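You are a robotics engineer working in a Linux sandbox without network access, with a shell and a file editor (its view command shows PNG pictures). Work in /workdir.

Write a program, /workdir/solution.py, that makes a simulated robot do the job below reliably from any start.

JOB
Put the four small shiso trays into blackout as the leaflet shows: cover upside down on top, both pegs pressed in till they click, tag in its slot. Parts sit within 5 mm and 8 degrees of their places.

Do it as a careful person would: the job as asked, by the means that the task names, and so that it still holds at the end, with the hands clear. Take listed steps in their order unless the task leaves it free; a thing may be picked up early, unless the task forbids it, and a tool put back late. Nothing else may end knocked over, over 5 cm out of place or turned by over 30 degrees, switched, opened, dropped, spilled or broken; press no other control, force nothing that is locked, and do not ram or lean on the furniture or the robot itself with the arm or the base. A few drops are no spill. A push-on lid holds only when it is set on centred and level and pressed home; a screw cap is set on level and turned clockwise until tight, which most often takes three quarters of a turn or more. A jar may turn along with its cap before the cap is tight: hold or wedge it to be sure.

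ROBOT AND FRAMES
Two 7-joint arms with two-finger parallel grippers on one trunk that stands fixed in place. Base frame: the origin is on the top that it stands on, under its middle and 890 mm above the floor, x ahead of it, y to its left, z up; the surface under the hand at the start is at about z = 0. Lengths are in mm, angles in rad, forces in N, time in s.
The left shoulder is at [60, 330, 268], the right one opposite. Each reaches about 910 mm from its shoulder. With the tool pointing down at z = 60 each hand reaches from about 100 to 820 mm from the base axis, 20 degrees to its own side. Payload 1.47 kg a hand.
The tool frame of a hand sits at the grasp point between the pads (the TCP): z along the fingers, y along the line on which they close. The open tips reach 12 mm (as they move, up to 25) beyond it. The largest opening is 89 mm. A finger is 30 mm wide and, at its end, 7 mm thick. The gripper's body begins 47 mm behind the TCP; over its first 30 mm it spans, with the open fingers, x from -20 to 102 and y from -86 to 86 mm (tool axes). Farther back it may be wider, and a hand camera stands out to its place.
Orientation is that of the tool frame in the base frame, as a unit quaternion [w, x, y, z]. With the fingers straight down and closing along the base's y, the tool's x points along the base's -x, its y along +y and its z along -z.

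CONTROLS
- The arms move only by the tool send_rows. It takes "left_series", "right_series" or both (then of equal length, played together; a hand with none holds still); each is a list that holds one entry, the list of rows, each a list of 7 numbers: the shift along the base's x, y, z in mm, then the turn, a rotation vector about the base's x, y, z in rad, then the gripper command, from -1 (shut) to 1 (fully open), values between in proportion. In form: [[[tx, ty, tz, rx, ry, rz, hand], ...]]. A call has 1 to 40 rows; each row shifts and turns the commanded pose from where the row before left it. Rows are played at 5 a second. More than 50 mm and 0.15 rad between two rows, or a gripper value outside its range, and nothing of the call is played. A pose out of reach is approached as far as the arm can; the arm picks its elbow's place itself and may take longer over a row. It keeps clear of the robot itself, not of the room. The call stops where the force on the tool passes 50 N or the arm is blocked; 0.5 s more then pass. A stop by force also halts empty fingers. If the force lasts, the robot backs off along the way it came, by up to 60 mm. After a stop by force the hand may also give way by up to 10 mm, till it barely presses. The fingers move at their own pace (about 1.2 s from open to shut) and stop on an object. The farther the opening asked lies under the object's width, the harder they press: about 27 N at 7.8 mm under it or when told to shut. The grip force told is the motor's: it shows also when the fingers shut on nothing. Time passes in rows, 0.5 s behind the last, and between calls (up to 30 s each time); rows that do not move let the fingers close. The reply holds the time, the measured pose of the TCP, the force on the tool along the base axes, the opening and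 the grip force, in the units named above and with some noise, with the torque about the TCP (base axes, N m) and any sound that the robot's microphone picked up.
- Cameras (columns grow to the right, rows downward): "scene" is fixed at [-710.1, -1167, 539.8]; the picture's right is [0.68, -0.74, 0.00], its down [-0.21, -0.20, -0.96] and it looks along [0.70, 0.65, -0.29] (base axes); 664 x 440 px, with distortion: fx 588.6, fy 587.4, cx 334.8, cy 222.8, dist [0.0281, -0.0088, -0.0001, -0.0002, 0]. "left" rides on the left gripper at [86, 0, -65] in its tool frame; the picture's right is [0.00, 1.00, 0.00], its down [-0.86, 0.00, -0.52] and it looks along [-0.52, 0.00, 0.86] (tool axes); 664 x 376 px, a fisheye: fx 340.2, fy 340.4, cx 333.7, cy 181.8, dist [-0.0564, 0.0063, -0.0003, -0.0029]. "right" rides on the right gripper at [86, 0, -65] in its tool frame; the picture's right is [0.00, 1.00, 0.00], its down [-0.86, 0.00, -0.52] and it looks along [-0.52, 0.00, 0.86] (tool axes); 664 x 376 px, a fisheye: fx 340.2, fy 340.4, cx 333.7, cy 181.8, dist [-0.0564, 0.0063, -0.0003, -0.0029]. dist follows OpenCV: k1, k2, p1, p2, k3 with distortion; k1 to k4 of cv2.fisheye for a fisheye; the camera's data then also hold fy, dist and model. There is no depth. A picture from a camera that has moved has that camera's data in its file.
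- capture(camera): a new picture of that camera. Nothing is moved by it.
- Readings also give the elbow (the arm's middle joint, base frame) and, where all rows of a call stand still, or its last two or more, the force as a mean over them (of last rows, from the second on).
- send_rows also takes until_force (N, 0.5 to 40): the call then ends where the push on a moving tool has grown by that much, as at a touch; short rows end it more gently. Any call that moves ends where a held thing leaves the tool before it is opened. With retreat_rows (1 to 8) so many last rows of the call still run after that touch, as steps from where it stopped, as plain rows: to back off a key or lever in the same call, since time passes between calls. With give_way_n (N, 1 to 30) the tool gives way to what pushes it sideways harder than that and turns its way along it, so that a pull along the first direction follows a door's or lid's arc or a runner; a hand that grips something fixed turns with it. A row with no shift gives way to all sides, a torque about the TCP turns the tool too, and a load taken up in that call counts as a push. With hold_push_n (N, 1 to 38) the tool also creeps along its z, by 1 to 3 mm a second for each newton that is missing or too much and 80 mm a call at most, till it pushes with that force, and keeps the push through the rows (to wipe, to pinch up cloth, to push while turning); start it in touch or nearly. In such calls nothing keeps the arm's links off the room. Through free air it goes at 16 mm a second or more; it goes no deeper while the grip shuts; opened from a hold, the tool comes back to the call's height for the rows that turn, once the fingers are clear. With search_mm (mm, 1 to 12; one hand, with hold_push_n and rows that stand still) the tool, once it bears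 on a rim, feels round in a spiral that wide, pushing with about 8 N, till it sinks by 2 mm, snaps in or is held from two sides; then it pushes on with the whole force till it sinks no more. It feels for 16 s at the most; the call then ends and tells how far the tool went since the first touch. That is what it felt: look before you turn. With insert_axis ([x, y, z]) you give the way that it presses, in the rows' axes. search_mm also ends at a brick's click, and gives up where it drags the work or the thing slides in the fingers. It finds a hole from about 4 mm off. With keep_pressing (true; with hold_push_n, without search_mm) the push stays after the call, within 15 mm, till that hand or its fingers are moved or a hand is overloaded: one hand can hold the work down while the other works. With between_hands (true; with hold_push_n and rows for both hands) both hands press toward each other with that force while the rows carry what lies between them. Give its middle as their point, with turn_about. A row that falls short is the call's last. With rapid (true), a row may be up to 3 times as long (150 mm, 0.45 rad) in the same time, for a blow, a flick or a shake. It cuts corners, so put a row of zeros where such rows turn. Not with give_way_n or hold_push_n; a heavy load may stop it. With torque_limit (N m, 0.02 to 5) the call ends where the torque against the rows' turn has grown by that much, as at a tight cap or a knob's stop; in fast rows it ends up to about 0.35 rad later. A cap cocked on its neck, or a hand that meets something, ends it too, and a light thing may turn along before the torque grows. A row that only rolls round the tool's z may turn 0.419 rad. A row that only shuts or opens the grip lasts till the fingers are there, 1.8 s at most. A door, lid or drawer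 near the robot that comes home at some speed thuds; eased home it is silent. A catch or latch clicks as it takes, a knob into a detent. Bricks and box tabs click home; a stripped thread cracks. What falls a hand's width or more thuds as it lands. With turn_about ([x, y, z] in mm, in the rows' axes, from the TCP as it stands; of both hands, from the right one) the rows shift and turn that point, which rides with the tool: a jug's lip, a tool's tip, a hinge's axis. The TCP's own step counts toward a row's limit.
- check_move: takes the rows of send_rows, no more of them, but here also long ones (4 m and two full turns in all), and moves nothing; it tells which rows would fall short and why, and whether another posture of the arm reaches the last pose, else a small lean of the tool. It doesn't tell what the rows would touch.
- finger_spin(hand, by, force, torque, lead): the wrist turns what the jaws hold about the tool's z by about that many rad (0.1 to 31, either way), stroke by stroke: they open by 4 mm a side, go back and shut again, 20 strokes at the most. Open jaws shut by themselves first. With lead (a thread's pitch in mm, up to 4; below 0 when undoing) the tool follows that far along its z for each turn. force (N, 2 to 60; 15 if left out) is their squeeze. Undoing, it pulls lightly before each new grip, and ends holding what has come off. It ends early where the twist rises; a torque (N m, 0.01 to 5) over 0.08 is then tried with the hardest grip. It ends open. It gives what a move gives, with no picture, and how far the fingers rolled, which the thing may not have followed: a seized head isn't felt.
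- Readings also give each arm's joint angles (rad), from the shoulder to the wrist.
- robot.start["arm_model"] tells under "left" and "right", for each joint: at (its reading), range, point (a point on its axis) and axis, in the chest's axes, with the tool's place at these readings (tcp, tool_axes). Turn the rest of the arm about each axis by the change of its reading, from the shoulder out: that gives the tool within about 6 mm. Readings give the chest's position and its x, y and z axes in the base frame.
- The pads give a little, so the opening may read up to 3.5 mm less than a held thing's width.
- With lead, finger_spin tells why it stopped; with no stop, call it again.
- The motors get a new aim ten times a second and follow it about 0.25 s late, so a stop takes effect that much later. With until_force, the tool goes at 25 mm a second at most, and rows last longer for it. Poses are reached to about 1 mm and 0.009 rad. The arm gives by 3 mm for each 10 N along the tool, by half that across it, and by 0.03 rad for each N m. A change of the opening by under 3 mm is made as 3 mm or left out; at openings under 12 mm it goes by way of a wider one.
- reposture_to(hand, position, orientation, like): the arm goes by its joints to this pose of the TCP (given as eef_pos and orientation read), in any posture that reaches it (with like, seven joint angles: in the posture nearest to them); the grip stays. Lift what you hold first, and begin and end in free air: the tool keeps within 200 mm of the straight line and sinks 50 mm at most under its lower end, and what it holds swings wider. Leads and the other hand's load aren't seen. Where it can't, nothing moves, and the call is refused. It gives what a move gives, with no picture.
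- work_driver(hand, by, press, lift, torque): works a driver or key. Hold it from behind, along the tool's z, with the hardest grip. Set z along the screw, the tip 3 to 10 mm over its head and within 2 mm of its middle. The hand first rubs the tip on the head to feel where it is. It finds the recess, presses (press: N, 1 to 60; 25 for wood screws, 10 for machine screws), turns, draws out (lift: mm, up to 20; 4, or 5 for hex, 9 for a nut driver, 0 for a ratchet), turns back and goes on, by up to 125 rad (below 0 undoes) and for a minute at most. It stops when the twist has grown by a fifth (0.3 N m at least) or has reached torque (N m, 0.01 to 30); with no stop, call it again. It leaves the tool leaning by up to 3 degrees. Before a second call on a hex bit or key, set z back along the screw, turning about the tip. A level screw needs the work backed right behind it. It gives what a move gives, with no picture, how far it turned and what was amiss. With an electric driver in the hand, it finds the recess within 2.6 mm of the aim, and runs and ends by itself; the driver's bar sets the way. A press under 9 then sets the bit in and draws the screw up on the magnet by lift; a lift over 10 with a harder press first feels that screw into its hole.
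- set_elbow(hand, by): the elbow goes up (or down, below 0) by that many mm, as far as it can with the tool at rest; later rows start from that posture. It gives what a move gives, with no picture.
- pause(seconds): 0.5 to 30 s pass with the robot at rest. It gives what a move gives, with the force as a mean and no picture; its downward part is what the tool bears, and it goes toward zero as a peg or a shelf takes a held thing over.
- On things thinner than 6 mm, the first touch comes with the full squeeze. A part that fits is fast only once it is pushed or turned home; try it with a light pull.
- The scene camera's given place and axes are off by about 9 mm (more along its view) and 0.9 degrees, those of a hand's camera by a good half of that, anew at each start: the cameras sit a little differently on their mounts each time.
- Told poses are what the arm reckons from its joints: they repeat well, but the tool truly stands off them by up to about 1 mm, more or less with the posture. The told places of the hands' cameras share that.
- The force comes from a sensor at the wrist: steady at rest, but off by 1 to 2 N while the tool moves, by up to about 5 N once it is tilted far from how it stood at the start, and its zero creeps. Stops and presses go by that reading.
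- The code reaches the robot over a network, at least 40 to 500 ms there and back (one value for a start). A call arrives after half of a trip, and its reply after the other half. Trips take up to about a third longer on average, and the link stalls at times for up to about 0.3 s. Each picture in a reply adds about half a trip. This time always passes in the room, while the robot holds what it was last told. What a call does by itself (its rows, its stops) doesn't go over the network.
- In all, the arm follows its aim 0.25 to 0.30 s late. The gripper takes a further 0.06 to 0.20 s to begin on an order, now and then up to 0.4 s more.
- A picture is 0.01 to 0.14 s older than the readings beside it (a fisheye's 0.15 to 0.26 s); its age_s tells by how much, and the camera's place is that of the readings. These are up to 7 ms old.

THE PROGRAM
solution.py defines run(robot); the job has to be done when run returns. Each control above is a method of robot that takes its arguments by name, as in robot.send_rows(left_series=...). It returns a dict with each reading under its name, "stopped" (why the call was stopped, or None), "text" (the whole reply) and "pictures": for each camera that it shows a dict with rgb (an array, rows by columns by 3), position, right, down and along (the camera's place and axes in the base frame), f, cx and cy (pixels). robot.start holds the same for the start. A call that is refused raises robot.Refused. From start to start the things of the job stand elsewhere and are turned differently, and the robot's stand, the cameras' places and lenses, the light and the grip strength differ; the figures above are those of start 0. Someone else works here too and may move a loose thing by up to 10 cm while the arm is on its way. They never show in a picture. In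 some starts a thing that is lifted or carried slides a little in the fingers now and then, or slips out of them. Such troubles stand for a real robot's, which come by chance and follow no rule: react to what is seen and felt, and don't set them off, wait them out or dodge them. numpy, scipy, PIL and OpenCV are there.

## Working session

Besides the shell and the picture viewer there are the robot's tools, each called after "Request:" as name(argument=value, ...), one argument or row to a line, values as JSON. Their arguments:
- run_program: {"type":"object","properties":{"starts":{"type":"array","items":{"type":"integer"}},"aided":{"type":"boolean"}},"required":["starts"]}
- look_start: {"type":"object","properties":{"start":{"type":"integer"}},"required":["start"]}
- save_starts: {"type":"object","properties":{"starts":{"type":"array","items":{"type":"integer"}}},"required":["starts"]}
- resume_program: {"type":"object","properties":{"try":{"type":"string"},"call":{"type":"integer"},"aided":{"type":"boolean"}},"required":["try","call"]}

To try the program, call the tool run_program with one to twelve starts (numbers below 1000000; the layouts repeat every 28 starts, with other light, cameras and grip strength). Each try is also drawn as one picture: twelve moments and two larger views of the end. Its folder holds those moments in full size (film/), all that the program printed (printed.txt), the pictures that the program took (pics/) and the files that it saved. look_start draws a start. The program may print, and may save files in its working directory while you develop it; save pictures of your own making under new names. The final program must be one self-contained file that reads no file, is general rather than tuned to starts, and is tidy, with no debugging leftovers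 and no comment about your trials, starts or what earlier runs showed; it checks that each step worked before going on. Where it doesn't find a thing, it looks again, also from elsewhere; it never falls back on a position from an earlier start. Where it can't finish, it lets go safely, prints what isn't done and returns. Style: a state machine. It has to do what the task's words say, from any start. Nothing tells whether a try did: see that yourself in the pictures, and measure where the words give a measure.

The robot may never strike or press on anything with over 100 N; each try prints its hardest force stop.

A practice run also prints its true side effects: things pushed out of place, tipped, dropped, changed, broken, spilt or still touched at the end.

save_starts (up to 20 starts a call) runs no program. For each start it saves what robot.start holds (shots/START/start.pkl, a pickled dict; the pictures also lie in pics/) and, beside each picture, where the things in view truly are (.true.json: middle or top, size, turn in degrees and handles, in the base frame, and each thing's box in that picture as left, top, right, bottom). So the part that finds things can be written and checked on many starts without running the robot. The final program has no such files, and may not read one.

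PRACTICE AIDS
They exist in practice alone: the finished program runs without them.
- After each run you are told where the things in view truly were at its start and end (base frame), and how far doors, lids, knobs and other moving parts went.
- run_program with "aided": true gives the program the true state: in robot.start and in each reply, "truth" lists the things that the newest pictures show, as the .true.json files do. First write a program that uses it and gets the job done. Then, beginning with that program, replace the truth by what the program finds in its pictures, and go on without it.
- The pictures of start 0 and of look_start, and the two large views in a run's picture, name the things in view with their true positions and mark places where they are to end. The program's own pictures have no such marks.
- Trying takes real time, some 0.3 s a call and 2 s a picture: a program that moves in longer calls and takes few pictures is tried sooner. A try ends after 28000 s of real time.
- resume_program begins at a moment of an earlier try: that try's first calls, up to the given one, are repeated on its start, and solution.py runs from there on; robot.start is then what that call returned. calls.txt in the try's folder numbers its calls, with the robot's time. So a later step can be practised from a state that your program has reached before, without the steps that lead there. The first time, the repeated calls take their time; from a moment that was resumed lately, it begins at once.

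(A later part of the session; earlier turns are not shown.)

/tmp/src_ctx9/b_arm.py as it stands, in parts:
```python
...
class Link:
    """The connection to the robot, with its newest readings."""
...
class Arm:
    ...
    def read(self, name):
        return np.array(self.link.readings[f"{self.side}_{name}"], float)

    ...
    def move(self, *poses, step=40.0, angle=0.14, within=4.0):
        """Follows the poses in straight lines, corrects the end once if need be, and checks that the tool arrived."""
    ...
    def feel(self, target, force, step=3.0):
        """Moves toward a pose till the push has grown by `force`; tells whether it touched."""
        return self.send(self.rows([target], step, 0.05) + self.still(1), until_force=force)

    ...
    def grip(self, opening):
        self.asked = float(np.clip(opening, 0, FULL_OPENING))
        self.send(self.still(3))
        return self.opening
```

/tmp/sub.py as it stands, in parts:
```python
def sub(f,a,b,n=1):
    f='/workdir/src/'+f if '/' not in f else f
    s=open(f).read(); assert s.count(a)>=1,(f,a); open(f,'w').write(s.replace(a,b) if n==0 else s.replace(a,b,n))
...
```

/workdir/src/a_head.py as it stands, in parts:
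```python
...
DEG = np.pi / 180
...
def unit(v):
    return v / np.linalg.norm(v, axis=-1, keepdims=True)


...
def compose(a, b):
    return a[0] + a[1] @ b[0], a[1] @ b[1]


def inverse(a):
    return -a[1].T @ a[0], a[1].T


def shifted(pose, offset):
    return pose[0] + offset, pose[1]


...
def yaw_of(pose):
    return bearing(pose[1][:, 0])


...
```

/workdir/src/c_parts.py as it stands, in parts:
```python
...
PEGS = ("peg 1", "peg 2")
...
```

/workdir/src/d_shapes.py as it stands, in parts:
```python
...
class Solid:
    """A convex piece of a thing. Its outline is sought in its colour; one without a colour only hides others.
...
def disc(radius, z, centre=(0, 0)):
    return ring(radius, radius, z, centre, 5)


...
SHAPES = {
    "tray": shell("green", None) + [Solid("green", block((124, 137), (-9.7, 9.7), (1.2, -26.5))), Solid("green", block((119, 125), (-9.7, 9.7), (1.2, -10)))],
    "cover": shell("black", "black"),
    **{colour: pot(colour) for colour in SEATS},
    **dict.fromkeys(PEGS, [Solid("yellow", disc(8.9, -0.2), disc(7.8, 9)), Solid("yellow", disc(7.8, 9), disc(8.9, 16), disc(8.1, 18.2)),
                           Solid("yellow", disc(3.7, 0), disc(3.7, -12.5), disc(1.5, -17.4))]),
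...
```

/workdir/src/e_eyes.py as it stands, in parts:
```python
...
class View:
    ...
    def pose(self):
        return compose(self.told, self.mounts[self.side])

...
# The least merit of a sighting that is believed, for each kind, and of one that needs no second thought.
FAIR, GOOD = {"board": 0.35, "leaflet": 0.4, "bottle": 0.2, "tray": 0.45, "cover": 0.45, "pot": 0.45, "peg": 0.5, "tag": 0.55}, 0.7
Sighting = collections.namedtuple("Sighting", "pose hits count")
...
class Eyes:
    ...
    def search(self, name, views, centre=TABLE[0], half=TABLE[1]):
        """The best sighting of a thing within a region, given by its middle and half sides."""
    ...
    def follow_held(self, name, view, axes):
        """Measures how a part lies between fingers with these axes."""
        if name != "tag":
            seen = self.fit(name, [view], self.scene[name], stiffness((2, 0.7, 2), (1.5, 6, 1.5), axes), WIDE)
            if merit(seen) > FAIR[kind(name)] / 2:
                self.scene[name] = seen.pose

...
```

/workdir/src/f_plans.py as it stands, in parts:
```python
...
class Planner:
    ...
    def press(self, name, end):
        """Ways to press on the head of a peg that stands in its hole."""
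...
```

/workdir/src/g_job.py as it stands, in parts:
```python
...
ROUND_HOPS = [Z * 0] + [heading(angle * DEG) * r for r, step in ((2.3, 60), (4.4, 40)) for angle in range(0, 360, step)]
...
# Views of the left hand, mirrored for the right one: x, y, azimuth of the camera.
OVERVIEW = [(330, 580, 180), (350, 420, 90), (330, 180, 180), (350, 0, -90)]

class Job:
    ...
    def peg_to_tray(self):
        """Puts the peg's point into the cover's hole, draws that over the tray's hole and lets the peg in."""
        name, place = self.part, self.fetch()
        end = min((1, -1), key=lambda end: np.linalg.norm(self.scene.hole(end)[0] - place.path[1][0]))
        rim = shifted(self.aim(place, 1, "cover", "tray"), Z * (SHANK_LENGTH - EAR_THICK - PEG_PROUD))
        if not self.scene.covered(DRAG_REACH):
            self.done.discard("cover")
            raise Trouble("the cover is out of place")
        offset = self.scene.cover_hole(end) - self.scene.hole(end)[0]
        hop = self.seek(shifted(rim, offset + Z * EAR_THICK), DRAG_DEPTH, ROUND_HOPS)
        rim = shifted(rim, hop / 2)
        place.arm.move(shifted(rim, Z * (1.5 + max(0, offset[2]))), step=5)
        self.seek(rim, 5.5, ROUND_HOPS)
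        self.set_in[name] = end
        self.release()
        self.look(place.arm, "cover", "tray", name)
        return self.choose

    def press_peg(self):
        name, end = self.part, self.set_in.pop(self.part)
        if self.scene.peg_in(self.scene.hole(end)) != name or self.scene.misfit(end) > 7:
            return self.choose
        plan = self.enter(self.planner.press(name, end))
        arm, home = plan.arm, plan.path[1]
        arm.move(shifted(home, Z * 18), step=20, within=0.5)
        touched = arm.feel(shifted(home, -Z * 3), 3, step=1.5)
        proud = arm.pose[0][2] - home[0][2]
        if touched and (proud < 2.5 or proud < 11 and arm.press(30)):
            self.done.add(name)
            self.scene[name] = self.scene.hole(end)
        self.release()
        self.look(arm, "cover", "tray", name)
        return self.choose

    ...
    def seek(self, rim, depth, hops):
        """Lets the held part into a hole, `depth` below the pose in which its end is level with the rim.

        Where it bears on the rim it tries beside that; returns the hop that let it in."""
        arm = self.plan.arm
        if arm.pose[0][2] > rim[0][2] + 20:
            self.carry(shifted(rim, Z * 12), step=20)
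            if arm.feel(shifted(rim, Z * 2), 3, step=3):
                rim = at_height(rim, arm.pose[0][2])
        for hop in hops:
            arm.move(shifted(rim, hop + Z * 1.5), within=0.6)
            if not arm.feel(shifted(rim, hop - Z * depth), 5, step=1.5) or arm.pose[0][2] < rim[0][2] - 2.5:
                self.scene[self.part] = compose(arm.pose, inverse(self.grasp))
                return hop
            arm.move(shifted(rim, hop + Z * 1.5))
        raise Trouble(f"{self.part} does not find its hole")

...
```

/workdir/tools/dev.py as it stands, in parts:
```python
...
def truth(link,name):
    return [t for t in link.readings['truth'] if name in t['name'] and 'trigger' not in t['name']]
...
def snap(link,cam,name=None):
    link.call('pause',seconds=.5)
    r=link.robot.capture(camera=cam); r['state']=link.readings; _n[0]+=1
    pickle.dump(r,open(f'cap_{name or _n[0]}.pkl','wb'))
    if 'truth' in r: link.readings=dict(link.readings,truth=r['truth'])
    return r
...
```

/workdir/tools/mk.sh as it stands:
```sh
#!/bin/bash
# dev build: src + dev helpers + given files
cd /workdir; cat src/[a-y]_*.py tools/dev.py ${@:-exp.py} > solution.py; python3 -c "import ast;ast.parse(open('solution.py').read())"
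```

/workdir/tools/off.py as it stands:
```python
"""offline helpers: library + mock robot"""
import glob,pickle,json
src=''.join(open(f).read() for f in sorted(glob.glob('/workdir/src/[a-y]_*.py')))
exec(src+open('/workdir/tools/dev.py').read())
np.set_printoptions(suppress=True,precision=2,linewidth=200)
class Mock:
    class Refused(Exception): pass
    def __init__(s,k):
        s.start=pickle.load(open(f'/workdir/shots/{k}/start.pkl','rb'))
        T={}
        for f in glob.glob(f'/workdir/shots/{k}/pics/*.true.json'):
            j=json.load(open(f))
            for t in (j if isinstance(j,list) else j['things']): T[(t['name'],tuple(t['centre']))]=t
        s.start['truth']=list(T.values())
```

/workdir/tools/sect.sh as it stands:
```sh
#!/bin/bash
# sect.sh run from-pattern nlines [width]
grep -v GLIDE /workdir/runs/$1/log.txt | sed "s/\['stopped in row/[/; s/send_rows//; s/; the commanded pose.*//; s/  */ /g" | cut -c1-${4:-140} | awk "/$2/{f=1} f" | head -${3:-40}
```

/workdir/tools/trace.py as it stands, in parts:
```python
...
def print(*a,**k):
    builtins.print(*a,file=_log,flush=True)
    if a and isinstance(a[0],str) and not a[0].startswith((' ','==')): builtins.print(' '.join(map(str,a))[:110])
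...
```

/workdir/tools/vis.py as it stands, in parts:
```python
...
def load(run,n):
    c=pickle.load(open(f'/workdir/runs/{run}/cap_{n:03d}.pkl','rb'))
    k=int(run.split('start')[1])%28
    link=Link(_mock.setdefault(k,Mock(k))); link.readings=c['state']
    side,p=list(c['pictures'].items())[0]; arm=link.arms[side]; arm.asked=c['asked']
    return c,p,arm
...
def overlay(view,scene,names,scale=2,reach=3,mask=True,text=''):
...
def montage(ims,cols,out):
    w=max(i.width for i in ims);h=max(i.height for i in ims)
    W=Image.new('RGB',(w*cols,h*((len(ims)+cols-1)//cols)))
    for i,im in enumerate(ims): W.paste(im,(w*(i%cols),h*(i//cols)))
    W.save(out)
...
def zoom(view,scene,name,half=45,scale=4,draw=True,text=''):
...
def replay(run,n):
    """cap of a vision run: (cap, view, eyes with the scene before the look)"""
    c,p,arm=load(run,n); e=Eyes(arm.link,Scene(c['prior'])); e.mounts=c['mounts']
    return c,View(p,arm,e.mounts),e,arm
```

```bash
cd /workdir && ls runs/042_start51 | head -5; ls runs/042_start51 | tail -8; awk '{print}' runs/042_start51/calls.txt | cut -c1-120 | grep -n -E " (49[0-9]|50[0-9])\.[0-9]" | head -30; head -3 runs/042_start51/calls.txt | cut -c1-200; cat tools/dev.py | head -60
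```

```text
calls.txt
cap_001.pkl
cap_002.pkl
cap_003.pkl
cap_004.pkl
cap_051.pkl
cap_052.pkl
film
film.png
log.txt
pics
printed.txt
solution.py
294:294 492.0 s send_rows
295:295 493.6 s send_rows
296:296 494.9 s send_rows
297:297 496.2 s send_rows
298:298 498.1 s send_rows
299:299 499.3 s send_rows
300:300 501.2 s send_rows
301:301 503.1 s send_rows
302:302 504.7 s send_rows
303:303 505.8 s pause
304:304 505.9 s capture
305:305 508.7 s reposture_to
1 1.6 s send_rows
2 2.9 s send_rows
3 4.2 s reposture_to


# ---- dev helpers
import pickle, time
np.set_printoptions(suppress=True,precision=2,linewidth=200)
def truth(link,name):
    return [t for t in link.readings['truth'] if name in t['name'] and 'trigger' not in t['name']]
def tshow(link,*names):
    for n in names:
        for a in truth(link,n): print('   TRUE',a['name'],a['centre'],a['yaw'],a['tilt'],a['foot_top_z'])
def show(arm,tag=''):
    r=arm.link.readings;h=arm.side
    snd=[l for l in r['text'].split('\n') if 'sound' in l or 'click' in l or 'thud' in l]
    print(tag,h,r['t'],r[h+'_eef_pos'],r['stopped'],'F',r[h+'_wrist_force'],'M',r[h+'_moment'],'w',r[h+'_gripper_width'],r[h+'_finger_force'],'q',np.round(r[h+'_joint angles'],2).tolist(),snd)
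_n=[0]
def snap(link,cam,name=None):
    link.call('pause',seconds=.5)
    r=link.robot.capture(camera=cam); r['state']=link.readings; _n[0]+=1
    pickle.dump(r,open(f'cap_{name or _n[0]}.pkl','wb'))
    if 'truth' in r: link.readings=dict(link.readings,truth=r['truth'])
    return r
def true_pose(t,flipped=False):
    n,c,y=t['name'],np.array(t['centre'],float),t['yaw']*DEG
    if 'watering' in n: return level(c-heading(y-90*DEG)*9+Z*20,y-90*DEG)
    if 'cover' in n: return compose(level(c-Z*20,y-90*DEG),TURNED_OVER) if t['tilt']>90 or flipped else level(c+Z*20,y-90*DEG)
    if 'shiso' in n: return level([c[0],c[1],c[2]-31.5],y)
    if 'tag' in n: return level(c-Z*25,y-90*DEG)
    if 'board' in n: return level([c[0],c[1],8],y+90*DEG)
    if 'leaflet' in n: return level((c-heading(y+90*DEG)*97)*[1,1,0],y+90*DEG)
    if 'bottle' in n: return level(c*[1,1,0],0)
    if 'peg' in n:
        if t['tilt']<30: return level(c,y)
        a=heading(y+90*DEG); return c,np.column_stack([Z,np.cross(a,Z),a])
def true_scene(link):
    s=Scene(); T=lambda n:truth(link,n)
    for k,n in (('tray','watering'),('cover','cover'),('tag','crop tag'),('board','board')): s[k]=true_pose(T(n)[0])
    s.update(zip(PEGS,[true_pose(t) for t in T('rim peg')]))
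    s.update(zip(('pink','purple','orange','blue'),sorted([true_pose(t) for t in T('shiso')],key=lambda p:(p[0][0]>380,p[0][1]))))
    s['leaflet']=true_pose(T('leaflet')[0]); s['bottle']=true_pose(T('bottle')[0])
    return s
```

```bash
cd /workdir && cat src/d_shapes.py; cat tools/vis.py
```

```text
# ---------------------------------------------------------------- how the things look

# Hue and its spread in degrees, and the saturation from which a pixel counts in full.
HUES = {"green": (97, 22, 0.5), "orange": (24, 9, 0.5), "yellow": (42, 9, 0.5), "blue": (225, 18, 0.5), "purple": (285, 20, 0.5),
        "pink": (338, 15, 0.5), "moss": (115, 18, 0.3)}


def ramp(value, zero, one):
    return np.clip((value - zero) / (one - zero), 0, 1)


def likeness(colour, rgb):
    """How much pixels (rows, columns, 3; from 0 to 1) look like a colour."""
    hue, saturation, value = cv2.split(cv2.cvtColor(rgb, cv2.COLOR_RGB2HSV))
    if colour in HUES:
        middle, width, vivid = HUES[colour]
        return ramp(np.abs(wrap(hue - middle, 360)), 1.8 * width, width) * ramp(saturation, 0.4 * vivid, vivid) * ramp(value, 0.06, 0.14)
    light = rgb @ np.float32([0.3, 0.5, 0.2])
    if colour == "black":
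        return -1.2 * np.log(light + 0.12) - 1.5 * likeness("green", rgb)
    if colour == "grey":
        return -2.5 * np.log(light + 0.04) * ramp(saturation, 0.5, 0.3)
    return ramp(np.log(light + 0.04), -1.3, -0.3) * ramp(saturation, 0.5, 0.3) * 1.5


class Solid:
    """A convex piece of a thing. Its outline is sought in its colour; one without a colour only hides others.

    A piece that `stands_out` shows also in front of the thing's other pieces."""

    def __init__(self, colour, *corners, stands_out=False):
        corners = np.vstack(corners)
        hull = ConvexHull(corners)
        face, k = np.nonzero(hull.neighbors > np.arange(len(hull.neighbors))[:, None])
        self.colour, self.stands_out, self.middle = colour, stands_out, corners.mean(0)
        self.radius = np.linalg.norm(corners - self.middle, axis=1).max()
        self.planes = np.unique(hull.equations.round(6), axis=0)
        self.sides = hull.equations[[face, hull.neighbors[face, k]]]
        self.ends = corners[[hull.simplices[face, (k + 1) % 3], hull.simplices[face, (k + 2) % 3]]]

    def outline(self, eye, spacing):
        """Points on the outline as seen from `eye`, so many rad apart, and the outward normals there."""
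        facing = self.sides @ np.r_[eye, 1] > 0
        a, b = self.ends[:, facing[0] != facing[1]]
        across = np.cross(unit(a - eye), unit(b - eye))
        lengths = np.linalg.norm(across, axis=1)
        total = np.r_[0, np.cumsum(lengths)]
        at = np.arange(spacing / 2, total[-1], max(spacing, total[-1] / 200))
        k = np.searchsorted(total, at) - 1
        points, normals = a[k] + (b - a)[k] * ((at - total[k]) / lengths[k])[:, None], across[k] / lengths[k, None]
        return points, normals * np.sign(((points - self.middle) * normals).sum(1, keepdims=True))

    def depths(self, eye, rays):
        """How far unit rays from `eye` go till they meet the piece."""
        depths, offset = np.full(len(rays), np.inf), self.middle - eye
        near = np.flatnonzero(np.maximum(rays @ offset, 0) ** 2 >= offset @ offset - self.radius ** 2)
        if len(near):
            rate = rays[near] @ self.planes[:, :3].T
            at = -(self.planes @ np.r_[eye, 1]) / np.where(rate == 0, 1e-12, rate)
            first, last = np.where(rate < 0, at, -np.inf).max(1), np.where(rate < 0, np.inf, at).min(1)
            depths[near] = np.where((first < last) & (first > 0), first, np.inf)
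        return depths


def ring(half, radius, z, centre=(0, 0), steps=4):
    """Corners of a level rectangle with these half sides, rounded in so many steps."""
    return np.array([heading((quarter + k / steps) * 90 * DEG) * radius + [*centre + vec(*signs) * (np.array(half) - radius), z]
                     for quarter, signs in enumerate([(1, 1), (-1, 1), (-1, -1), (1, -1)]) for k in range(steps + 1)])


def disc(radius, z, centre=(0, 0)):
    return ring(radius, radius, z, centre, 5)


def block(xs, ys, zs):
    return np.array(list(itertools.product(xs, ys, zs)), float)


def shell(colour, tub):
    """The watering tray or the cover: skirt, tub and two ears."""
    return [Solid(colour, ring(119.4, 24.5, 0, steps=3), ring(119.6, 24.7, -12.3, steps=3)),
            Solid(tub, ring(108.5, 13, -12.3, steps=3), ring(103, 11, -38.5, steps=3)),
            *[Solid(colour, disc(12.75, 0.6, (0, end * HOLE)), disc(12.75, -5.2, (0, end * HOLE)), block((-11, 11), [end * 119], (0.6, -5.2)))
              for end in (1, -1)]]


def pot(colour):
    """A small tray: rim, tub, knob and seedlings."""
    return [Solid(colour, ring(53.1, 21.6, 29.8, steps=3), ring(53.5, 22, 26.9, steps=3)), Solid(None, ring(46, 14, 26.9), ring(43, 14, 0)),
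            Solid(colour, disc(9, 63), disc(6, 30), stands_out=True), Solid(None, ring(40, 10, 30), ring(38, 10, 42))]


@functools.lru_cache
def lettering(step):
    """The print on either face of the tag's plate, without the plate's rim, in pixels of `step` mm."""
    face = np.ones((240, 420), np.float32)
    words = [("S", 24, 96), ("H", 108, 181), ("I", 195, 213), ("S", 228, 300), ("O", 305, 394), ("DARK", 27, 180), ("2", 197, 228), ("DAYS", 244, 392)]
    for k, (word, left, right) in enumerate(words):
        top, bottom = (17, 104) if k < 5 else (165, 207)
        ink = cv2.putText(np.zeros((120, 400), np.uint8), word, (10, 100), cv2.FONT_HERSHEY_SIMPLEX, 3, 255, 13)
        x, y, width, height = cv2.boundingRect(ink)
        face[top:bottom, left:right] -= cv2.resize(ink[y:y + height, x:x + width], (right - left, bottom - top)) / 255
    return cv2.resize(face, None, fx=0.1 / step, fy=0.1 / step, interpolation=cv2.INTER_AREA)


GRAIN = np.random.default_rng(0).normal(0, 0.008, (128, 128)).astype(np.float32)
SHAPES = {
    "tray": shell("green", None) + [Solid("green", block((124, 137), (-9.7, 9.7), (1.2, -26.5))), Solid("green", block((119, 125), (-9.7, 9.7), (1.2, -10)))],
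    "cover": shell("black", "black"),
    **{colour: pot(colour) for colour in SEATS},
    **dict.fromkeys(PEGS, [Solid("yellow", disc(8.9, -0.2), disc(7.8, 9)), Solid("yellow", disc(7.8, 9), disc(8.9, 16), disc(8.1, 18.2)),
                           Solid("yellow", disc(3.7, 0), disc(3.7, -12.5), disc(1.5, -17.4))]),
    "tag": [Solid("white", block((-1.5, 1.5), (-23, 23), (22, 50))), Solid(None, block((-1.5, 1.5), (-5, 5), (0, 22)))],
    "board": [Solid("white", ring((160.3, 460.3), 14, 0), ring((160.3, 460.3), 14, -1)),
              Solid("grey", block((-150, -126.4), (235, 335), (0, 20.5)), stands_out=True),
              Solid("grey", block((-145.3, -131.3), (389.7, 410.5), (0, 26.3)), stands_out=True)],
    "leaflet": [Solid("white", block((0, 1), (-211, 211), (0, 304)) @ LEAFLET_LEAN.T)],
    "bottle": [Solid("moss", [(x, y, z) for x, z in ((-33.6, 208), (-33.6, 228.3), (37, 225), (48, 190)) for y in (-11.4, 11.4)])]}
"""offline vision helpers"""
import os; os.environ['OMP_NUM_THREADS']='1'
exec(open('/workdir/tools/off.py').read())
from PIL import Image, ImageDraw
_mock={}
def load(run,n):
    c=pickle.load(open(f'/workdir/runs/{run}/cap_{n:03d}.pkl','rb'))
    k=int(run.split('start')[1])%28
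    link=Link(_mock.setdefault(k,Mock(k))); link.readings=c['state']
    side,p=list(c['pictures'].items())[0]; arm=link.arms[side]; arm.asked=c['asked']
    return c,p,arm
def fresh(): return {s:level([0,0,0],0) for s in SIDES}
def truth_scene(run):
    return true_scene(type('L',(),dict(readings=Mock(int(run.split('start')[1])%28).start)))
def overlay(view,scene,names,scale=2,reach=3,mask=True,text=''):
    img=view.rgb.copy()
    if mask: img=img*(0.75+0.25*view.clear[...,None])+(1-view.clear[...,None])*vec(0.0,0.12,0.2)
    im=Image.fromarray((img*255).clip(0,255).astype(np.uint8)).resize((int(664*scale),int(376*scale)),Image.BICUBIC); d=ImageDraw.Draw(im)
    for n in names:
        if n not in scene or n not in SHAPES: continue
        e=view.edges(scene,n,reach)
        if not len(e.points): continue
        for p,o,s in zip((view.project(e.points)+.5)*scale,e.offsets,e.strengths):
            d.rectangle([p[0]-.6,p[1]-.6,p[0]+.6,p[1]+.6],fill=(0,255,255) if s>.5 and abs(o)<1.2 else (255,0,0) if s>.5 else (120,0,255))
    im=im.rotate(180); ImageDraw.Draw(im).text((3,3),text,fill=(255,255,0)); return im
def montage(ims,cols,out):
    w=max(i.width for i in ims);h=max(i.height for i in ims)
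    W=Image.new('RGB',(w*cols,h*((len(ims)+cols-1)//cols)))
    for i,im in enumerate(ims): W.paste(im,(w*(i%cols),h*(i//cols)))
    W.save(out)
RUNS=[f'033_start{k}' for k in range(6)]+[f'036_start{k}' for k in (6,7,9,10,12,14,15)]
def zoom(view,scene,name,half=45,scale=4,draw=True,text=''):
    c=view.project(scene[name][0]+scene[name][1][:,2]*(25 if name=='tag' else 0))
    x0,y0=int(c[0]-half),int(c[1]-half)
    im=Image.fromarray((view.rgb*255).astype(np.uint8)).crop((x0,y0,x0+2*half,y0+2*half)).resize((2*half*scale,)*2,Image.BICUBIC); d=ImageDraw.Draw(im)
    if draw:
        e=view.edges(scene,name,3)
        if len(e.points):
          for p,o,s in zip((view.project(e.points)+.5-[x0,y0])*scale,e.offsets,e.strengths):
            d.rectangle([p[0]-.6,p[1]-.6,p[0]+.6,p[1]+.6],fill=(0,255,255) if s>.5 and abs(o)<1.2 else (255,0,0) if s>.5 else (120,0,255))
    im=im.rotate(180); ImageDraw.Draw(im).text((3,3),text,fill=(255,255,0)); return im
def replay(run,n):
    """cap of a vision run: (cap, view, eyes with the scene before the look)"""
    c,p,arm=load(run,n); e=Eyes(arm.link,Scene(c['prior'])); e.mounts=c['mounts']
    return c,View(p,arm,e.mounts),e,arm
```

```bash
cd /workdir && cat > exp.py <<'E'
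def run(robot):
    link=Link(robot); arm=link.arms['left']; arm.asked=0
    def s(tag):
        snap(link,'left'); print(tag,arm.pose[0],arm.force,arm.opening,[ (t['centre'],t['tilt']) for t in truth(link,'peg') if t['centre'][2]>40], [t['centre'] for t in truth(link,'cover')])
    s('held')
    arm.grip(26); s('open')
    for k in range(6):
        arm.move(shifted(arm.pose,Z*4)); s('up')
E
tools/mk.sh exp.py
```

```text
(no output)
```

Request:
resume_program(
  try="042_start51",
  call=300,
  aided=true,
)

```text
start 51: the program ran to its end; ended at 521 s after 23 calls; force stops 0; side effects: none; picture: runs/043_start51/film.png
truly, at the start (base frame, mm): square watering tray middle [326.0, -77.0, 28.0], turned -90.0 degrees; small shiso tray middle [281.0, 299.0, 40.0], turned -91.0 degrees; small shiso tray middle [418.0, 158.0, 40.0], turned 0.0 degrees; small shiso tray middle [280.0, 159.0, 40.0], turned 91.0 degrees; small shiso tray middle [458.0, 373.0, 38.0], turned -172.0 degrees; square cover tray middle [308.0, -500.0, 28.0], turned -173.0 degrees; crop tag middle [183.0, 304.0, 37.0], turned -90.0 degrees; rim peg middle [131.0, 63.0, 9.0], turned 12.0 degrees; rim peg middle [182.0, 112.0, 17.0], turned -47.0 degrees; misting bottle trigger middle [269.0, 458.0, 184.0], turned to -0.0 degrees (shut 0.0, open 20.0); misting bottle middle [239.0, 463.0, 114.0], turned 170.0 degrees; blackout leaflet middle [595.0, -100.0, 133.0], turned -90.0 degrees; tray work board middle [319.0, -97.0, 17.0], turned -90.0 degrees
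truly, at the end (base frame, mm): square watering tray middle [326.0, -77.0, 28.0], turned -90.0 degrees; square cover tray middle [334.0, -77.0, 68.0], turned -90.0 degrees; crop tag middle [183.0, 304.0, 37.0], turned -90.0 degrees; rim peg middle [333.0, 49.0, 65.0], turned -40.0 degrees; rim peg middle [182.0, 112.0, 17.0], turned -47.0 degrees; tray work board middle [319.0, -97.0, 17.0], turned -90.0 degrees; blackout leaflet middle [595.0, -100.0, 133.0], turned -90.0 degrees; misting bottle middle [239.0, 463.0, 114.0], turned 170.0 degrees
truly, parts that move: misting bottle trigger turns from 0 (shut) to 20 (open) degrees: -0 at the start, -0 to -0 on the way, -0 at the end
held [335.1  78.1  83.8] [-0.3  0.5  4.6] 17.5 [([335.0, 57.0, 65.0], 2)] [[334.0, -77.0, 68.0]]
open [335.1  78.1  84.1] [ 0.7 -0.4  0.4] 25.9 [([333.0, 49.0, 65.0], 30)] [[334.0, -77.0, 68.0]]
up [334.3  78.1  85.8] [ 0.6 -0.4  0.4] 25.9 [([333.0, 49.0, 65.0], 30)] [[334.0, -77.0, 68.0]]
up [334.2  79.   90.2] [ 0.8 -0.4  0.2] 25.9 [([333.0, 49.0, 65.0], 30)] [[334.0, -77.0, 68.0]]
up [334.   78.1  93.8] [ 0.8 -0.6  0.5] 25.9 [([333.0, 49.0, 65.0], 30)] [[334.0, -77.0, 68.0]]
up [335.1  78.1  98. ] [ 0.8 -0.6  0.6] 25.9 [([333.0, 49.0, 65.0], 30)] [[334.0, -77.0, 68.0]]
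up [335.   77.9 102.1] [ 0.9 -0.2  0.3] 25.9 [([333.0, 49.0, 65.0], 30)] [[334.0, -77.0, 68.0]]
up [335.1  78.  105.9] [ 1.  -0.3  0.4] 25.9 [([333.0, 49.0, 65.0], 30)] [[334.0, -77.0, 68.0]]
```

```bash
cd /workdir && cat > /tmp/seekstat.py <<'E'
import re,glob,sys
for f in sorted(glob.glob('runs/0*_start*/log.txt')):
    if int(f[5:8])<int(sys.argv[1]): continue
    L=open(f).read().split('\n'); i=0
    for i,l in enumerate(L):
        if l.startswith('== peg_to_tray'):
            j=i+1; seeks=[]; held='';after='';tilt=''
            while j<len(L) and (not L[j].startswith('==') or L[j].startswith('== seek')):
                m=L[j]
                if m.startswith('== seek'): seeks.append([float(m.split('[')[1].strip(']').split()[2])])
                elif m.strip().startswith('plan'): tilt=re.search(r'tilt (\d+)',m).group(1)
                elif 'send_rows' in m and seeks and re.search(r'(left|right) 5 ',m):
                    p=eval(re.search(r'\[[^\]]*\]',m).group(0)); F=eval(re.search(r'F (\[[^\]]*\])',m).group(1))
                    seeks[-1].append(f"{seeks[-1][0]-p[2]:.1f}/{F[2]:.0f}{'T' if 'TOUCH' in m else ''}")
                elif 'see' in m and l.split()[2]+' '+l.split()[3] in m and 'ERR' in m:
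                    if seeks: 
                        z=eval(re.search(r'\[[^\]]*\]',m).group(0))[2]-eval(re.search(r'ERR (\[[^\]]*\])',m).group(1))[2]
                        after=f"z{z:.0f} t"+re.search(r'ttilt (\d+)',m).group(1)
                    else: held=re.search(r'ERR (\[[^\]]*\])',m).group(1)+' yaw'+re.search(r'yaw (-?\d+)',m).group(1)
                j+=1
            print(f[5:-8],'tilt',tilt,held,'|',' | '.join(' '.join(s[1:]) for s in seeks),'=>',after)
E
python3 /tmp/seekstat.py 38
```

```text
038_start28 tilt 45 [-0.1, 0.3, -0.5] yaw110 |  => 
038_start28 tilt 32 [0.1, 1.4, -0.7] yaw90 | 4.7/1 | 1.0/2T 5.7/4 => z61 t4
038_start28 tilt 45 [-0.6, -1.1, -0.1] yaw-90 | 4.7/1 | 2.0/-1T 3.4/1T => z63 t2
038_start30 tilt 0  | 5.7/0 | 2.7/1T => 
038_start30 tilt 32 [-0.0, 1.8, 0.6] yaw89 | 4.4/2 | -0.7/4T -0.7/3T 4.7/5 => z61 t2
038_start31 tilt 0  | 4.6/0 | 1.0/-2T -1.9/2T 5.2/-1T => 
038_start31 tilt 0 [0.1, -0.8, 0.9] yaw-90 | 5.3/-0 | 4.5/5 => z61 t2
038_start32 tilt 0  | 3.5/-0T | 5.6/0T => 
038_start32 tilt 32 [1.6, -1.0, -1.3] yaw68 | 5.0/0 | 1.8/2T 1.5/2T 4.4/2 => z62 t7
038_start33 tilt 0  | 5.5/0 | 4.9/6 => 
038_start33 tilt 45 [-0.4, -0.2, -0.5] yaw66 | 4.7/0 | 2.4/-2T 5.3/2 => z61 t1
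038_start34 tilt 0  | 5.0/1 | -0.8/2T -1.8/1T 4.7/2 => 
038_start34 tilt 32 [-0.4, -0.9, -1.7] yaw55 | 5.3/-0 | 1.4/1T 1.8/1T 2.3/1T 4.9/1 => z62 t8
038_start34 tilt 0 [3.7, 1.4, 4.2] yaw75 | 5.7/0 | 1.0/0T 1.3/-0T 1.0/-0T 1.9/1T 2.2/0T 2.2/-0T 2.6/0T => z61 t2
039_start35 tilt 45 [-0.7, -1.5, 0.3] yaw-136 | 4.4/-1 | 1.9/-3T 5.1/0 => z61 t4
039_start35 tilt 32 [-0.5, -1.4, -0.4] yaw34 | 5.5/1 | 0.6/3T 0.8/3T -0.1/2T 4.2/3 => z62 t5
039_start37 tilt 0 [-0.4, 0.3, -3.3] yaw-90 | 5.0/-0 | 2.1/-0T 5.1/-0 => z62 t3
039_start37 tilt 45 [-0.5, 0.4, 2.0] yaw90 | 4.8/-0 | 3.0/-2T => z64 t5
040_start36 tilt 32 [-0.2, 0.2, -1.0] yaw-90 | 4.5/-2 | -0.9/-2T 1.2/-1T 1.2/-2T 5.1/-1 => z62 t2
040_start36 tilt 0 [0.0, -3.3, 3.7] yaw-90 |  => 
040_start37 tilt 0 [-0.4, 1.7, 1.5] yaw0 | 4.8/-0 | -0.5/1T -1.4/2T 1.0/-3T 4.5/3 => z61 t3
040_start37 tilt 45 [-0.7, 1.6, -1.0] yaw90 | 5.2/-0 | 2.2/-3T 5.2/0 => z61 t2
040_start38 tilt 32 [0.0, -1.2, 0.5] yaw-90 | 4.5/1 | 2.0/-1T 5.5/3 => z61 t4
040_start38 tilt 45 [-0.3, 0.4, 0.0] yaw-80 |  => 
040_start38 tilt 45 [0.1, 0.2, -0.0] yaw-72 |  => 
040_start38 tilt 45 [0.4, 1.0, -0.6] yaw90 | 4.6/-2 | 1.1/-0T 5.1/-4T => z62 t1
040_start39 tilt 0 [-0.5, -1.4, 2.1] yaw-180 | 5.0/0 | 4.1/0T => z61 t2
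040_start39 tilt 0 [-0.7, -1.5, 1.2] yaw0 | 4.1/2 | 3.8/5 => z61 t1
041_start40 tilt 0 [-1.8, -0.7, 2.7] yaw-145 | 3.3/0T | 2.3/0T 3.2/-0T => z61 t9
041_start40 tilt 45 [2.0, -0.9, 2.0] yaw-35 | 5.3/0 | 3.7/0T => z60 t1
041_start41 tilt 0 [-0.1, 0.9, 1.5] yaw-41 | 4.3/1 | 3.6/6 => z61 t2
041_start41 tilt 45 [1.4, 2.2, 2.2] yaw49 | 5.1/-0 | 4.1/0T => z60 t1
041_start42 tilt 0 [0.1, 0.8, 1.9] yaw0 | 4.2/0 | 4.0/1T => z61 t2
041_start42 tilt 32 [1.0, 1.5, 0.5] yaw90 | 4.5/2 | 4.8/1 => z61 t3
041_start43 tilt 0 [0.2, -0.1, 0.9] yaw-1 | 4.6/0 | 4.9/1T => z61 t2
041_start43 tilt 45 [0.4, 1.3, -0.4] yaw89 | 4.4/0 | 2.1/-2T -1.0/0T 1.9/-2T 4.7/1 => z62 t2
042_start44 tilt 22 [0.9, -1.7, 0.8] yaw-150 | 4.8/0 | 1.6/1T 5.2/1 => z62 t3
042_start44 tilt 0 [-0.1, 1.4, 1.6] yaw10 | 4.5/2 | 3.3/1T => z61 t4
042_start45 tilt 45 [-1.2, -0.9, 0.2] yaw-129 | 5.0/0 | 5.0/1 => z61 t3
042_start45 tilt 22 [0.4, -0.5, 1.2] yaw-109 | 4.9/0 | 5.1/0T => z61 t2
042_start45 tilt 45 [-1.0, -2.1, -0.1] yaw-128 |  => 
042_start46 tilt 0 [-1.9, -0.6, 2.2] yaw94 | 4.1/2 | 3.6/1T => z61 t3
042_start46 tilt 32 [-1.4, -0.6, -1.8] yaw44 | 5.3/-0 | 2.8/-2T => z65 t4
042_start47 tilt 22 [0.1, -2.1, 0.7] yaw-120 | 4.7/0 | 4.5/4 => z61 t3
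042_start47 tilt 45 [0.2, 0.7, 0.5] yaw90 | 4.9/0 | 5.1/3 => z61 t2
042_start48 tilt 0 [0.6, 2.2, 1.6] yaw-0 | 5.3/-0 | 3.5/1T => z61 t2
042_start48 tilt 32 [0.0, 0.8, 0.5] yaw90 | 4.9/-0 | 1.9/-2T 4.1/2 => z62 t2
042_start49 tilt 45 [0.2, -0.9, -0.7] yaw-91 | 5.5/0 | 5.2/2 => z61 t1
042_start49 tilt 45 [0.8, 1.2, 0.2] yaw89 | 4.7/1 | 2.5/-2T => z65 t2
042_start50 tilt 45 [0.9, -1.2, -0.1] yaw-90 | 4.9/-0 | -0.0/1T 2.5/-3T 5.2/2 => z61 t5
042_start50 tilt 45 [-0.3, 1.8, -0.6] yaw90 | 5.2/-1 | 0.8/0T 4.8/1 => z62 t2
042_start51 tilt 45 [0.1, 1.5, -0.7] yaw90 | 4.9/0 | 3.4/5 => z65 t30
042_start51 tilt 32 [0.7, 0.3, -0.6] yaw90 | 5.4/-0 | 4.9/1 => z62 t2
042_start52 tilt 45 [-0.3, -2.2, 2.2] yaw-90 | 4.9/1 | 4.4/1T => z60 t1
042_start52 tilt 45 [0.7, 0.8, 0.7] yaw90 | 3.9/1 | 4.9/3 => z61 t4
042_start53 tilt 22 [0.1, 1.5, 1.3] yaw30 | 5.4/0 | -0.3/1T -1.8/3T 4.6/4 => z61 t0
042_start53 tilt 22 [0.4, -0.4, -0.1] yaw-3 |  => 
042_start54 tilt 45 [-0.3, 1.1, 0.2] yaw177 | 4.8/0 | 0.5/2T 0.5/2T 4.4/-2T => z62 t4
042_start54 tilt 32 [0.4, -1.0, 0.3] yaw-43 | 5.0/0 | 1.6/-2T -1.8/0T 4.6/2 => z62 t4
042_start55 tilt 32 [0.7, 0.9, -0.1] yaw90 | 4.1/3 | -0.4/3T -1.4/4T 2.3/0T 3.7/4 => z62 t3
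042_start55 tilt 45 [0.5, -1.9, 0.5] yaw-90 | 4.8/0 | 0.8/1T -0.2/0T 1.3/1T 2.5/-2T => z66 t32
```

```bash
cd /workdir && cat > /tmp/heldbias.py <<'E'
exec(open('/workdir/tools/vis.py').read())
import glob
rows=[];ims=[]
for d in sorted(glob.glob('runs/04[012]_start*')):
    run=d[5:]
    for f in sorted(glob.glob(d+'/cap_*.pkl')):
        c=pickle.load(open(f,'rb'))
        if not(c['held'] and 'peg' in c['held'] and 'cover' in c['names']): continue
        c,v,e,arm=replay(run,int(f[-7:-4])); n=c['held']; pr=e.scene[n]
        T=[t for t in c['truth'] if 'peg' in t['name']]
        if not T: continue
        t=np.array(min(T,key=lambda t:np.linalg.norm(t['centre']-pr[0]))['centre'])
        e.follow_held(n,v,arm.pose[1]); po=e.scene[n]
        ax=arm.pose[1]; tilt=np.arccos(-ax[2,2])/DEG
        out=unit(ax[:,0]*[1,1,0]) if tilt<5 else unit(-ax[:,2]*[1,1,0]); camside=np.sign(ax[:,0]@out); fr=np.column_stack([out*camside,np.cross(Z,out*camside),Z])
        tip=lambda p:p[0]-18*p[1][:,2]
        print(run,f'tilt {tilt*camside:.0f}','prior',((pr[0]-t)@fr).round(1),'post',((po[0]-t)@fr).round(1),'axis',(po[1][:,2]@fr/DEG).round(1)[:2],'tt',min(T,key=lambda t:np.linalg.norm(t['centre']-pr[0]))['tilt'])
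        rows.append((round(tilt*camside),*((pr[0]-t)@fr),*((po[0]-t)@fr)))
        if len(ims)<12 and len(rows)%3==0: ims.append(zoom(v,e.scene,n,half=70,scale=2,text=f'{run} {tilt*camside:.0f}'))
rows=np.array(rows)
for t in np.unique(rows[:,0]): r=rows[rows[:,0]==t]; print(t,len(r),np.median(r[:,1:],0).round(1),r[:,1:].std(0).round(1))
montage(ims,4,'view/m.png')
E
python3 /tmp/heldbias.py | tail -12
```

```text
042_start52 tilt 45 prior [-1.  -1.4  0.5] post [ 0.8 -0.7  0.7] axis [ 0.5 -2. ] tt 3
042_start53 tilt 22 prior [-0.  -0.2 -0.4] post [ 1.6 -0.1  1.3] axis [ 1.3 -1.1] tt 2
042_start54 tilt 45 prior [ 0.5 -0.5  0.7] post [ 0.4 -1.1  0.2] axis [-2.1  1. ] tt 1
042_start54 tilt 32 prior [-0.3  0.2  0.9] post [ 1.  -0.5  0.3] axis [1.1 0.7] tt 1
042_start55 tilt 32 prior [-0.4 -0.7 -1. ] post [ 0.9 -0.7 -0.1] axis [ 1.1 -0.1] tt 0
042_start55 tilt 45 prior [1.  0.4 1. ] post [1.9 0.5 0.5] axis [ 0.7 -0.9] tt 1
-45.0 3 [-1.8 -0.4  0.8 -2.2 -0.3  2.2] [0.8 0.3 1.3 0.2 0.3 0.1]
0.0 10 [ 0.2 -0.1  0.8  1.6 -0.1  1.8] [1.3 0.4 2.2 0.9 0.4 0.7]
1.0 1 [ 0.3 -0.4  0.4  1.5 -0.7  1.2] [0. 0. 0. 0. 0. 0.]
22.0 4 [-0.2 -0.  -0.1  1.7 -0.1  1. ] [0.4 0.3 0.1 0.6 0.2 0.2]
32.0 8 [-0.3 -0.2 -0.1  0.8 -0.3  0.1] [0.6 0.5 0.5 0.9 0.5 0.8]
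45.0 14 [ 0.3 -0.2  0.5  1.2 -0.3 -0.1] [1.5 0.7 1.  0.5 0.6 0.5]
```

View /workdir/view/m.png

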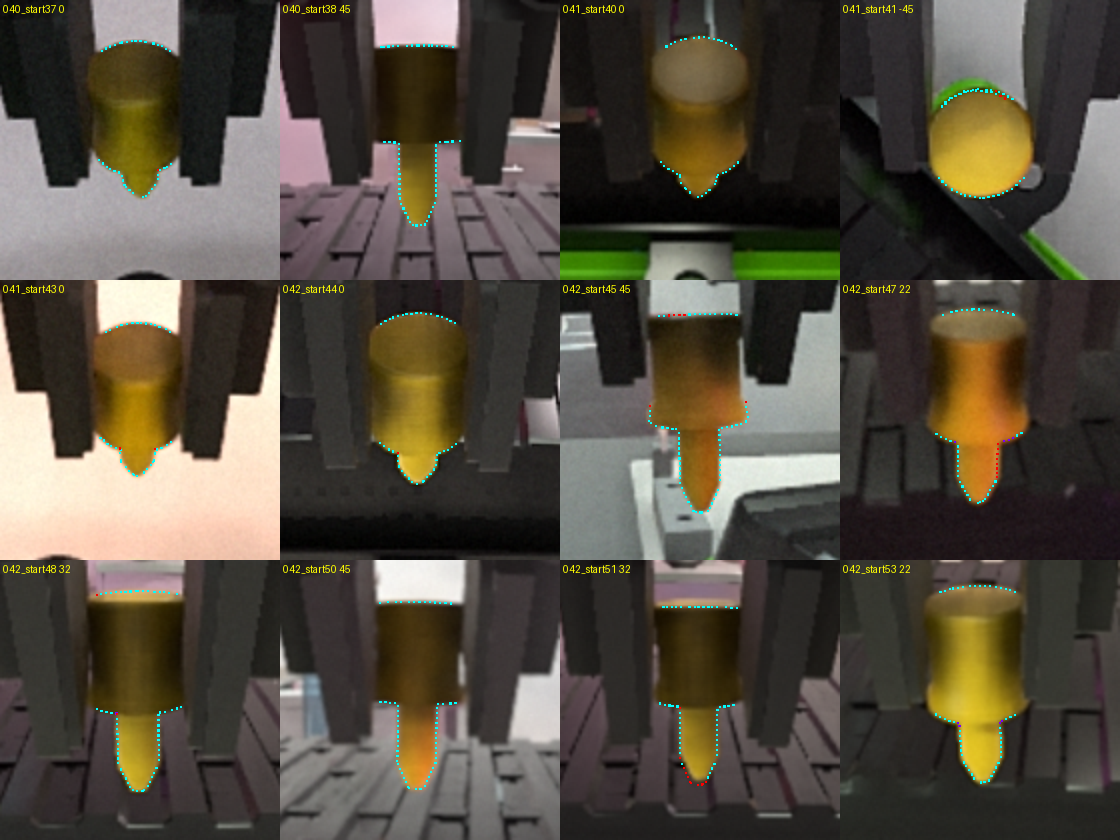

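```bash
cd /workdir && cat > /tmp/heldbias2.py <<'E'
exec(open('/workdir/tools/vis.py').read())
import glob
data=[]
for d in sorted(glob.glob('runs/04[012]_start*')):
    run=d[5:]
    for f in sorted(glob.glob(d+'/cap_*.pkl')):
        c=pickle.load(open(f,'rb'))
        if not(c['held'] and 'peg' in c['held'] and 'cover' in c['names']): continue
        c,v,e,arm=replay(run,int(f[-7:-4])); n=c['held']; pr=e.scene[n]
        T=[t for t in c['truth'] if 'peg' in t['name']]
        if not T: continue
        t=np.array(min(T,key=lambda t:np.linalg.norm(t['centre']-pr[0]))['centre'])
        data.append((v,e,n,pr,t,arm.pose[1]))
def test(r,top,tip,rs=3.7):
    SHAPES.update(dict.fromkeys(PEGS,[Solid("yellow", disc(r, -0.2), disc(7.8, 9)), Solid("yellow", disc(7.8, 9), disc(r, top-2.2), disc(r-.8, top)),
                           Solid("yellow", disc(rs, 0), disc(rs, tip+4.9), disc(1.5, tip))]))
    rows=[]
    for v,e,n,pr,t,ax in data:
        e.scene[n]=pr; e.follow_held(n,v,ax); po=e.scene[n]; tilt=np.arccos(-ax[2,2])/DEG
        out=unit(ax[:,0]*[1,1,0]) if tilt<5 else unit(-ax[:,2]*[1,1,0]); camside=np.sign(ax[:,0]@out); fr=np.column_stack([out*camside,np.cross(Z,out*camside),Z])
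        rows.append((round(tilt*camside) if tilt>5 else 0,*((po[0]-t)@fr)))
    rows=np.array(rows)
    print(r,top,tip,rs,'rms',np.sqrt((rows[:,1:]**2).mean(0)).round(2),{int(t):np.median(rows[rows[:,0]==t][:,[1,3]],0).round(1).tolist() for t in np.unique(rows[:,0])})
test(8.9,18.2,-17.4)
test(9.1,18.2,-17.4)
test(9.1,18.4,-17.8)
test(9.2,18.4,-17.8)
test(9.3,18.4,-17.6)
test(9.3,18.2,-17.8,3.8)
test(9.2,18.6,-17.6,3.8)
E
python3 /tmp/heldbias2.py
```

```text
8.9 18.2 -17.4 3.7 rms [1.53 0.54 1.35] {-45: [-2.2, 2.2], 0: [1.5, 1.6], 22: [1.7, 1.0], 32: [0.8, 0.1], 45: [1.2, -0.1]}
9.1 18.2 -17.4 3.7 rms [1.3  0.54 0.95] {-45: [-2.1, 0.8], 0: [0.9, 1.0], 22: [1.3, 0.9], 32: [0.7, 0.1], 45: [1.1, -0.1]}
9.1 18.4 -17.8 3.7 rms [0.97 0.54 0.83] {-45: [-2.1, 0.7], 0: [0.6, 0.7], 22: [0.5, 0.4], 32: [-0.5, -0.2], 45: [0.3, -0.2]}
9.2 18.4 -17.8 3.7 rms [0.91 0.54 0.71] {-45: [-2.1, 0.0], 0: [0.3, 0.4], 22: [0.4, 0.3], 32: [-0.5, -0.2], 45: [0.3, -0.2]}
9.3 18.4 -17.6 3.7 rms [0.9  0.54 0.7 ] {-45: [-2.0, -0.7], 0: [0.0, 0.1], 22: [0.4, 0.3], 32: [-0.1, -0.1], 45: [0.3, -0.2]}
9.3 18.2 -17.8 3.8 rms [0.98 0.54 0.73] {-45: [-2.0, -0.6], 0: [0.2, 0.5], 22: [0.6, 0.6], 32: [0.0, 0.0], 45: [0.8, -0.0]}
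9.2 18.6 -17.6 3.8 rms [0.91 0.53 0.7 ] {-45: [-2.1, -0.1], 0: [0.1, 0.0], 22: [0.1, 0.1], 32: [-0.5, -0.3], 45: [-0.0, -0.3]}
```

```bash
cd /workdir && python3 - <<'E'
exec(open('/tmp/sub.py').read())
help(sub) if 0 else None
print(open('/tmp/sub.py').read())
E
tools/sect.sh 042_start53 'left the tool' 30 170; ls runs/042_start53/cap* | tail -1; grep -h -B1 "heard: snap" runs/04[012]*/log.txt | grep -v snap | grep -o "F \[[^]]*\]" | awk -F, '{print $3}' | tr -d ']' | sort -n | tr '\n' ' '
```

```text
def sub(f,a,b,n=1):
    f='/workdir/src/'+f if '/' not in f else f
    s=open(f).read(); assert s.count(a)>=1,(f,a); open(f,'w').write(s.replace(a,b) if n==0 else s.replace(a,b,n))
def cut(f,a,b,new):
    """replace from start of a up to start of b"""
    f='/workdir/src/'+f if '/' not in f else f
    s=open(f).read(); i=s.index(a); j=s.index(b,i) if b else len(s); open(f,'w').write(s[:i]+new+s[j:])

 reposture_to left 613.9 [385.5, 301.9, 159.2] F [-0.5, -0.2, 0.2] w 0.0 ['heard: thud', 'stopped (left hand): the held thing left the tool
peg_to_tray: stopped (left hand): the held thing left the tool
== recover peg 1 613.9
== find_again peg 1 618.4
 plan left 0.4 tilt 25 args [1.57, 0.0]
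 plan left 0.3 tilt 20 args [0.79, 0.79]
 found 46 True 0.72 84 peg 1 [492.4, 225.8, 12.4] yaw -108 tilt 87 ERR [0.4, -1.2, -0.6] ttilt 87
== place_peg peg 1 635.3
place_peg: no way to take peg 1
== recover peg 1 635.3
 plan left 0.2 tilt 25 args [0.0, 0.0]
 see 47 peg 1 [492.1, 226.1, 12.4] yaw -109 tilt 87 ERR [0.1, -0.9, -0.6] ttilt 87 moved 0.4
== place_peg peg 1 654.6
place_peg: no way to take peg 1
== recover peg 1 654.6
 plan left 0.1 tilt 25 args [0.0, 0.0]
 see 48 peg 1 [491.7, 225.7, 12.4] yaw -109 tilt 87 ERR [-0.3, -1.3, -0.6] ttilt 87 moved 0.5
== place_peg peg 1 669.4
place_peg: no way to take peg 1
== recover peg 1 669.4
 plan left 0.1 tilt 25 args [0.0, 0.0]
 see 49 peg 1 [491.8, 226.1, 12.4] yaw -109 tilt 87 ERR [-0.2, -0.9, -0.6] ttilt 87 moved 0.4
== place_peg peg 1 683.6
place_peg: no way to take peg 1
== recover peg 1 683.6
 plan left 0.1 tilt 25 args [0.0, 0.0]
 see 50 peg 1 [491.9, 226.1, 12.4] yaw -109 tilt 87 ERR [-0.1, -0.9, -0.6] ttilt 87 moved 0.1
== place_peg peg 1 697.5
place_peg: no way to take peg 1
== recover peg 1 697.5
runs/042_start53/cap_053.pkl
 9.4  9.5  9.8  9.9  10.0  10.1  10.3  10.3  10.6  10.7  10.7  10.9  10.9  11.1  11.1  11.2  11.2  11.3  11.4  11.5  11.5  11.6  11.7  11.8  12.3  12.3  12.4  12.5  12.7  12.7  12.9  13.3  13.7  19.0 
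```

```bash
cd /workdir && python3 - <<'E'
exec(open('/tmp/sub.py').read())
sub('d_shapes.py','''[Solid("yellow", disc(8.9, -0.2), disc(7.8, 9)), Solid("yellow", disc(7.8, 9), disc(8.9, 16), disc(8.1, 18.2)),
                           Solid("yellow", disc(3.7, 0), disc(3.7, -12.5), disc(1.5, -17.4))]''','''[Solid("yellow", disc(9.25, -0.2), disc(7.8, 9)), Solid("yellow", disc(7.8, 9), disc(9.25, 16.2), disc(8.45, 18.4)),
                           Solid("yellow", disc(3.7, 0), disc(3.7, -12.7), disc(1.5, -17.65))]''')
sub('g_job.py','''            if not arm.feel(shifted(rim, hop - Z * depth), 5, step=1.5) or arm.pose[0][2] < rim[0][2] - 2.5:
''','''            arm.feel(shifted(rim, hop - Z * depth), 5, step=1.5)
            if arm.pose[0][2] < rim[0][2] - min(depth / 2, 4):
''')
sub('g_job.py','self.seek(rim, 5.5, ROUND_HOPS)','self.seek(rim, 7.5, ROUND_HOPS)')
sub('g_job.py','OVERVIEW = [(330, 580, 180),','OVERVIEW = [(270, 700, 180), (330, 580, 180),')
sub('e_eyes.py','"bottle": 0.2,','"bottle": 0.4,')
sub('g_job.py','arm.press(30)','arm.press(24)')
E
cat > /tmp/t53.py <<'E'
exec(open('/workdir/tools/vis.py').read())
c,v,e,arm=replay('042_start53',53)
s=e.scene
for n in ('peg 1','leaflet','board','tray','bottle'): print(n,s[n][0],yaw_of(s[n])/DEG)
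print(s['peg 1'][1]); print('in board',compose(inverse(s['board']),s['peg 1'])[0],'in leaflet',compose(inverse(s['leaflet']),s['peg 1'])[0])
ims=[overlay(v,s,['peg 1','board','leaflet'],scale=1.5),zoom(v,s,'peg 1',half=60,scale=4)]
montage(ims,2,'view/m.png')
E
python3 /tmp/t53.py
```

```text
peg 1 [492.2  226.29  12.43] -109.01520642549615
leaflet [500.17 200.52   0.  ] -0.047660553195688585
board [324.4  199.79   8.  ] -0.02932625885800143
tray [341.2  220.47  47.99] 179.402651075985
bottle [236.94 763.2   -0.  ] 170.4660522183702
[[-0.02  1.    0.05]
 [-0.05 -0.05  1.  ]
 [ 1.    0.02  0.06]]
in board [167.78  26.58   4.43] in leaflet [-7.99 25.77 12.43]
```

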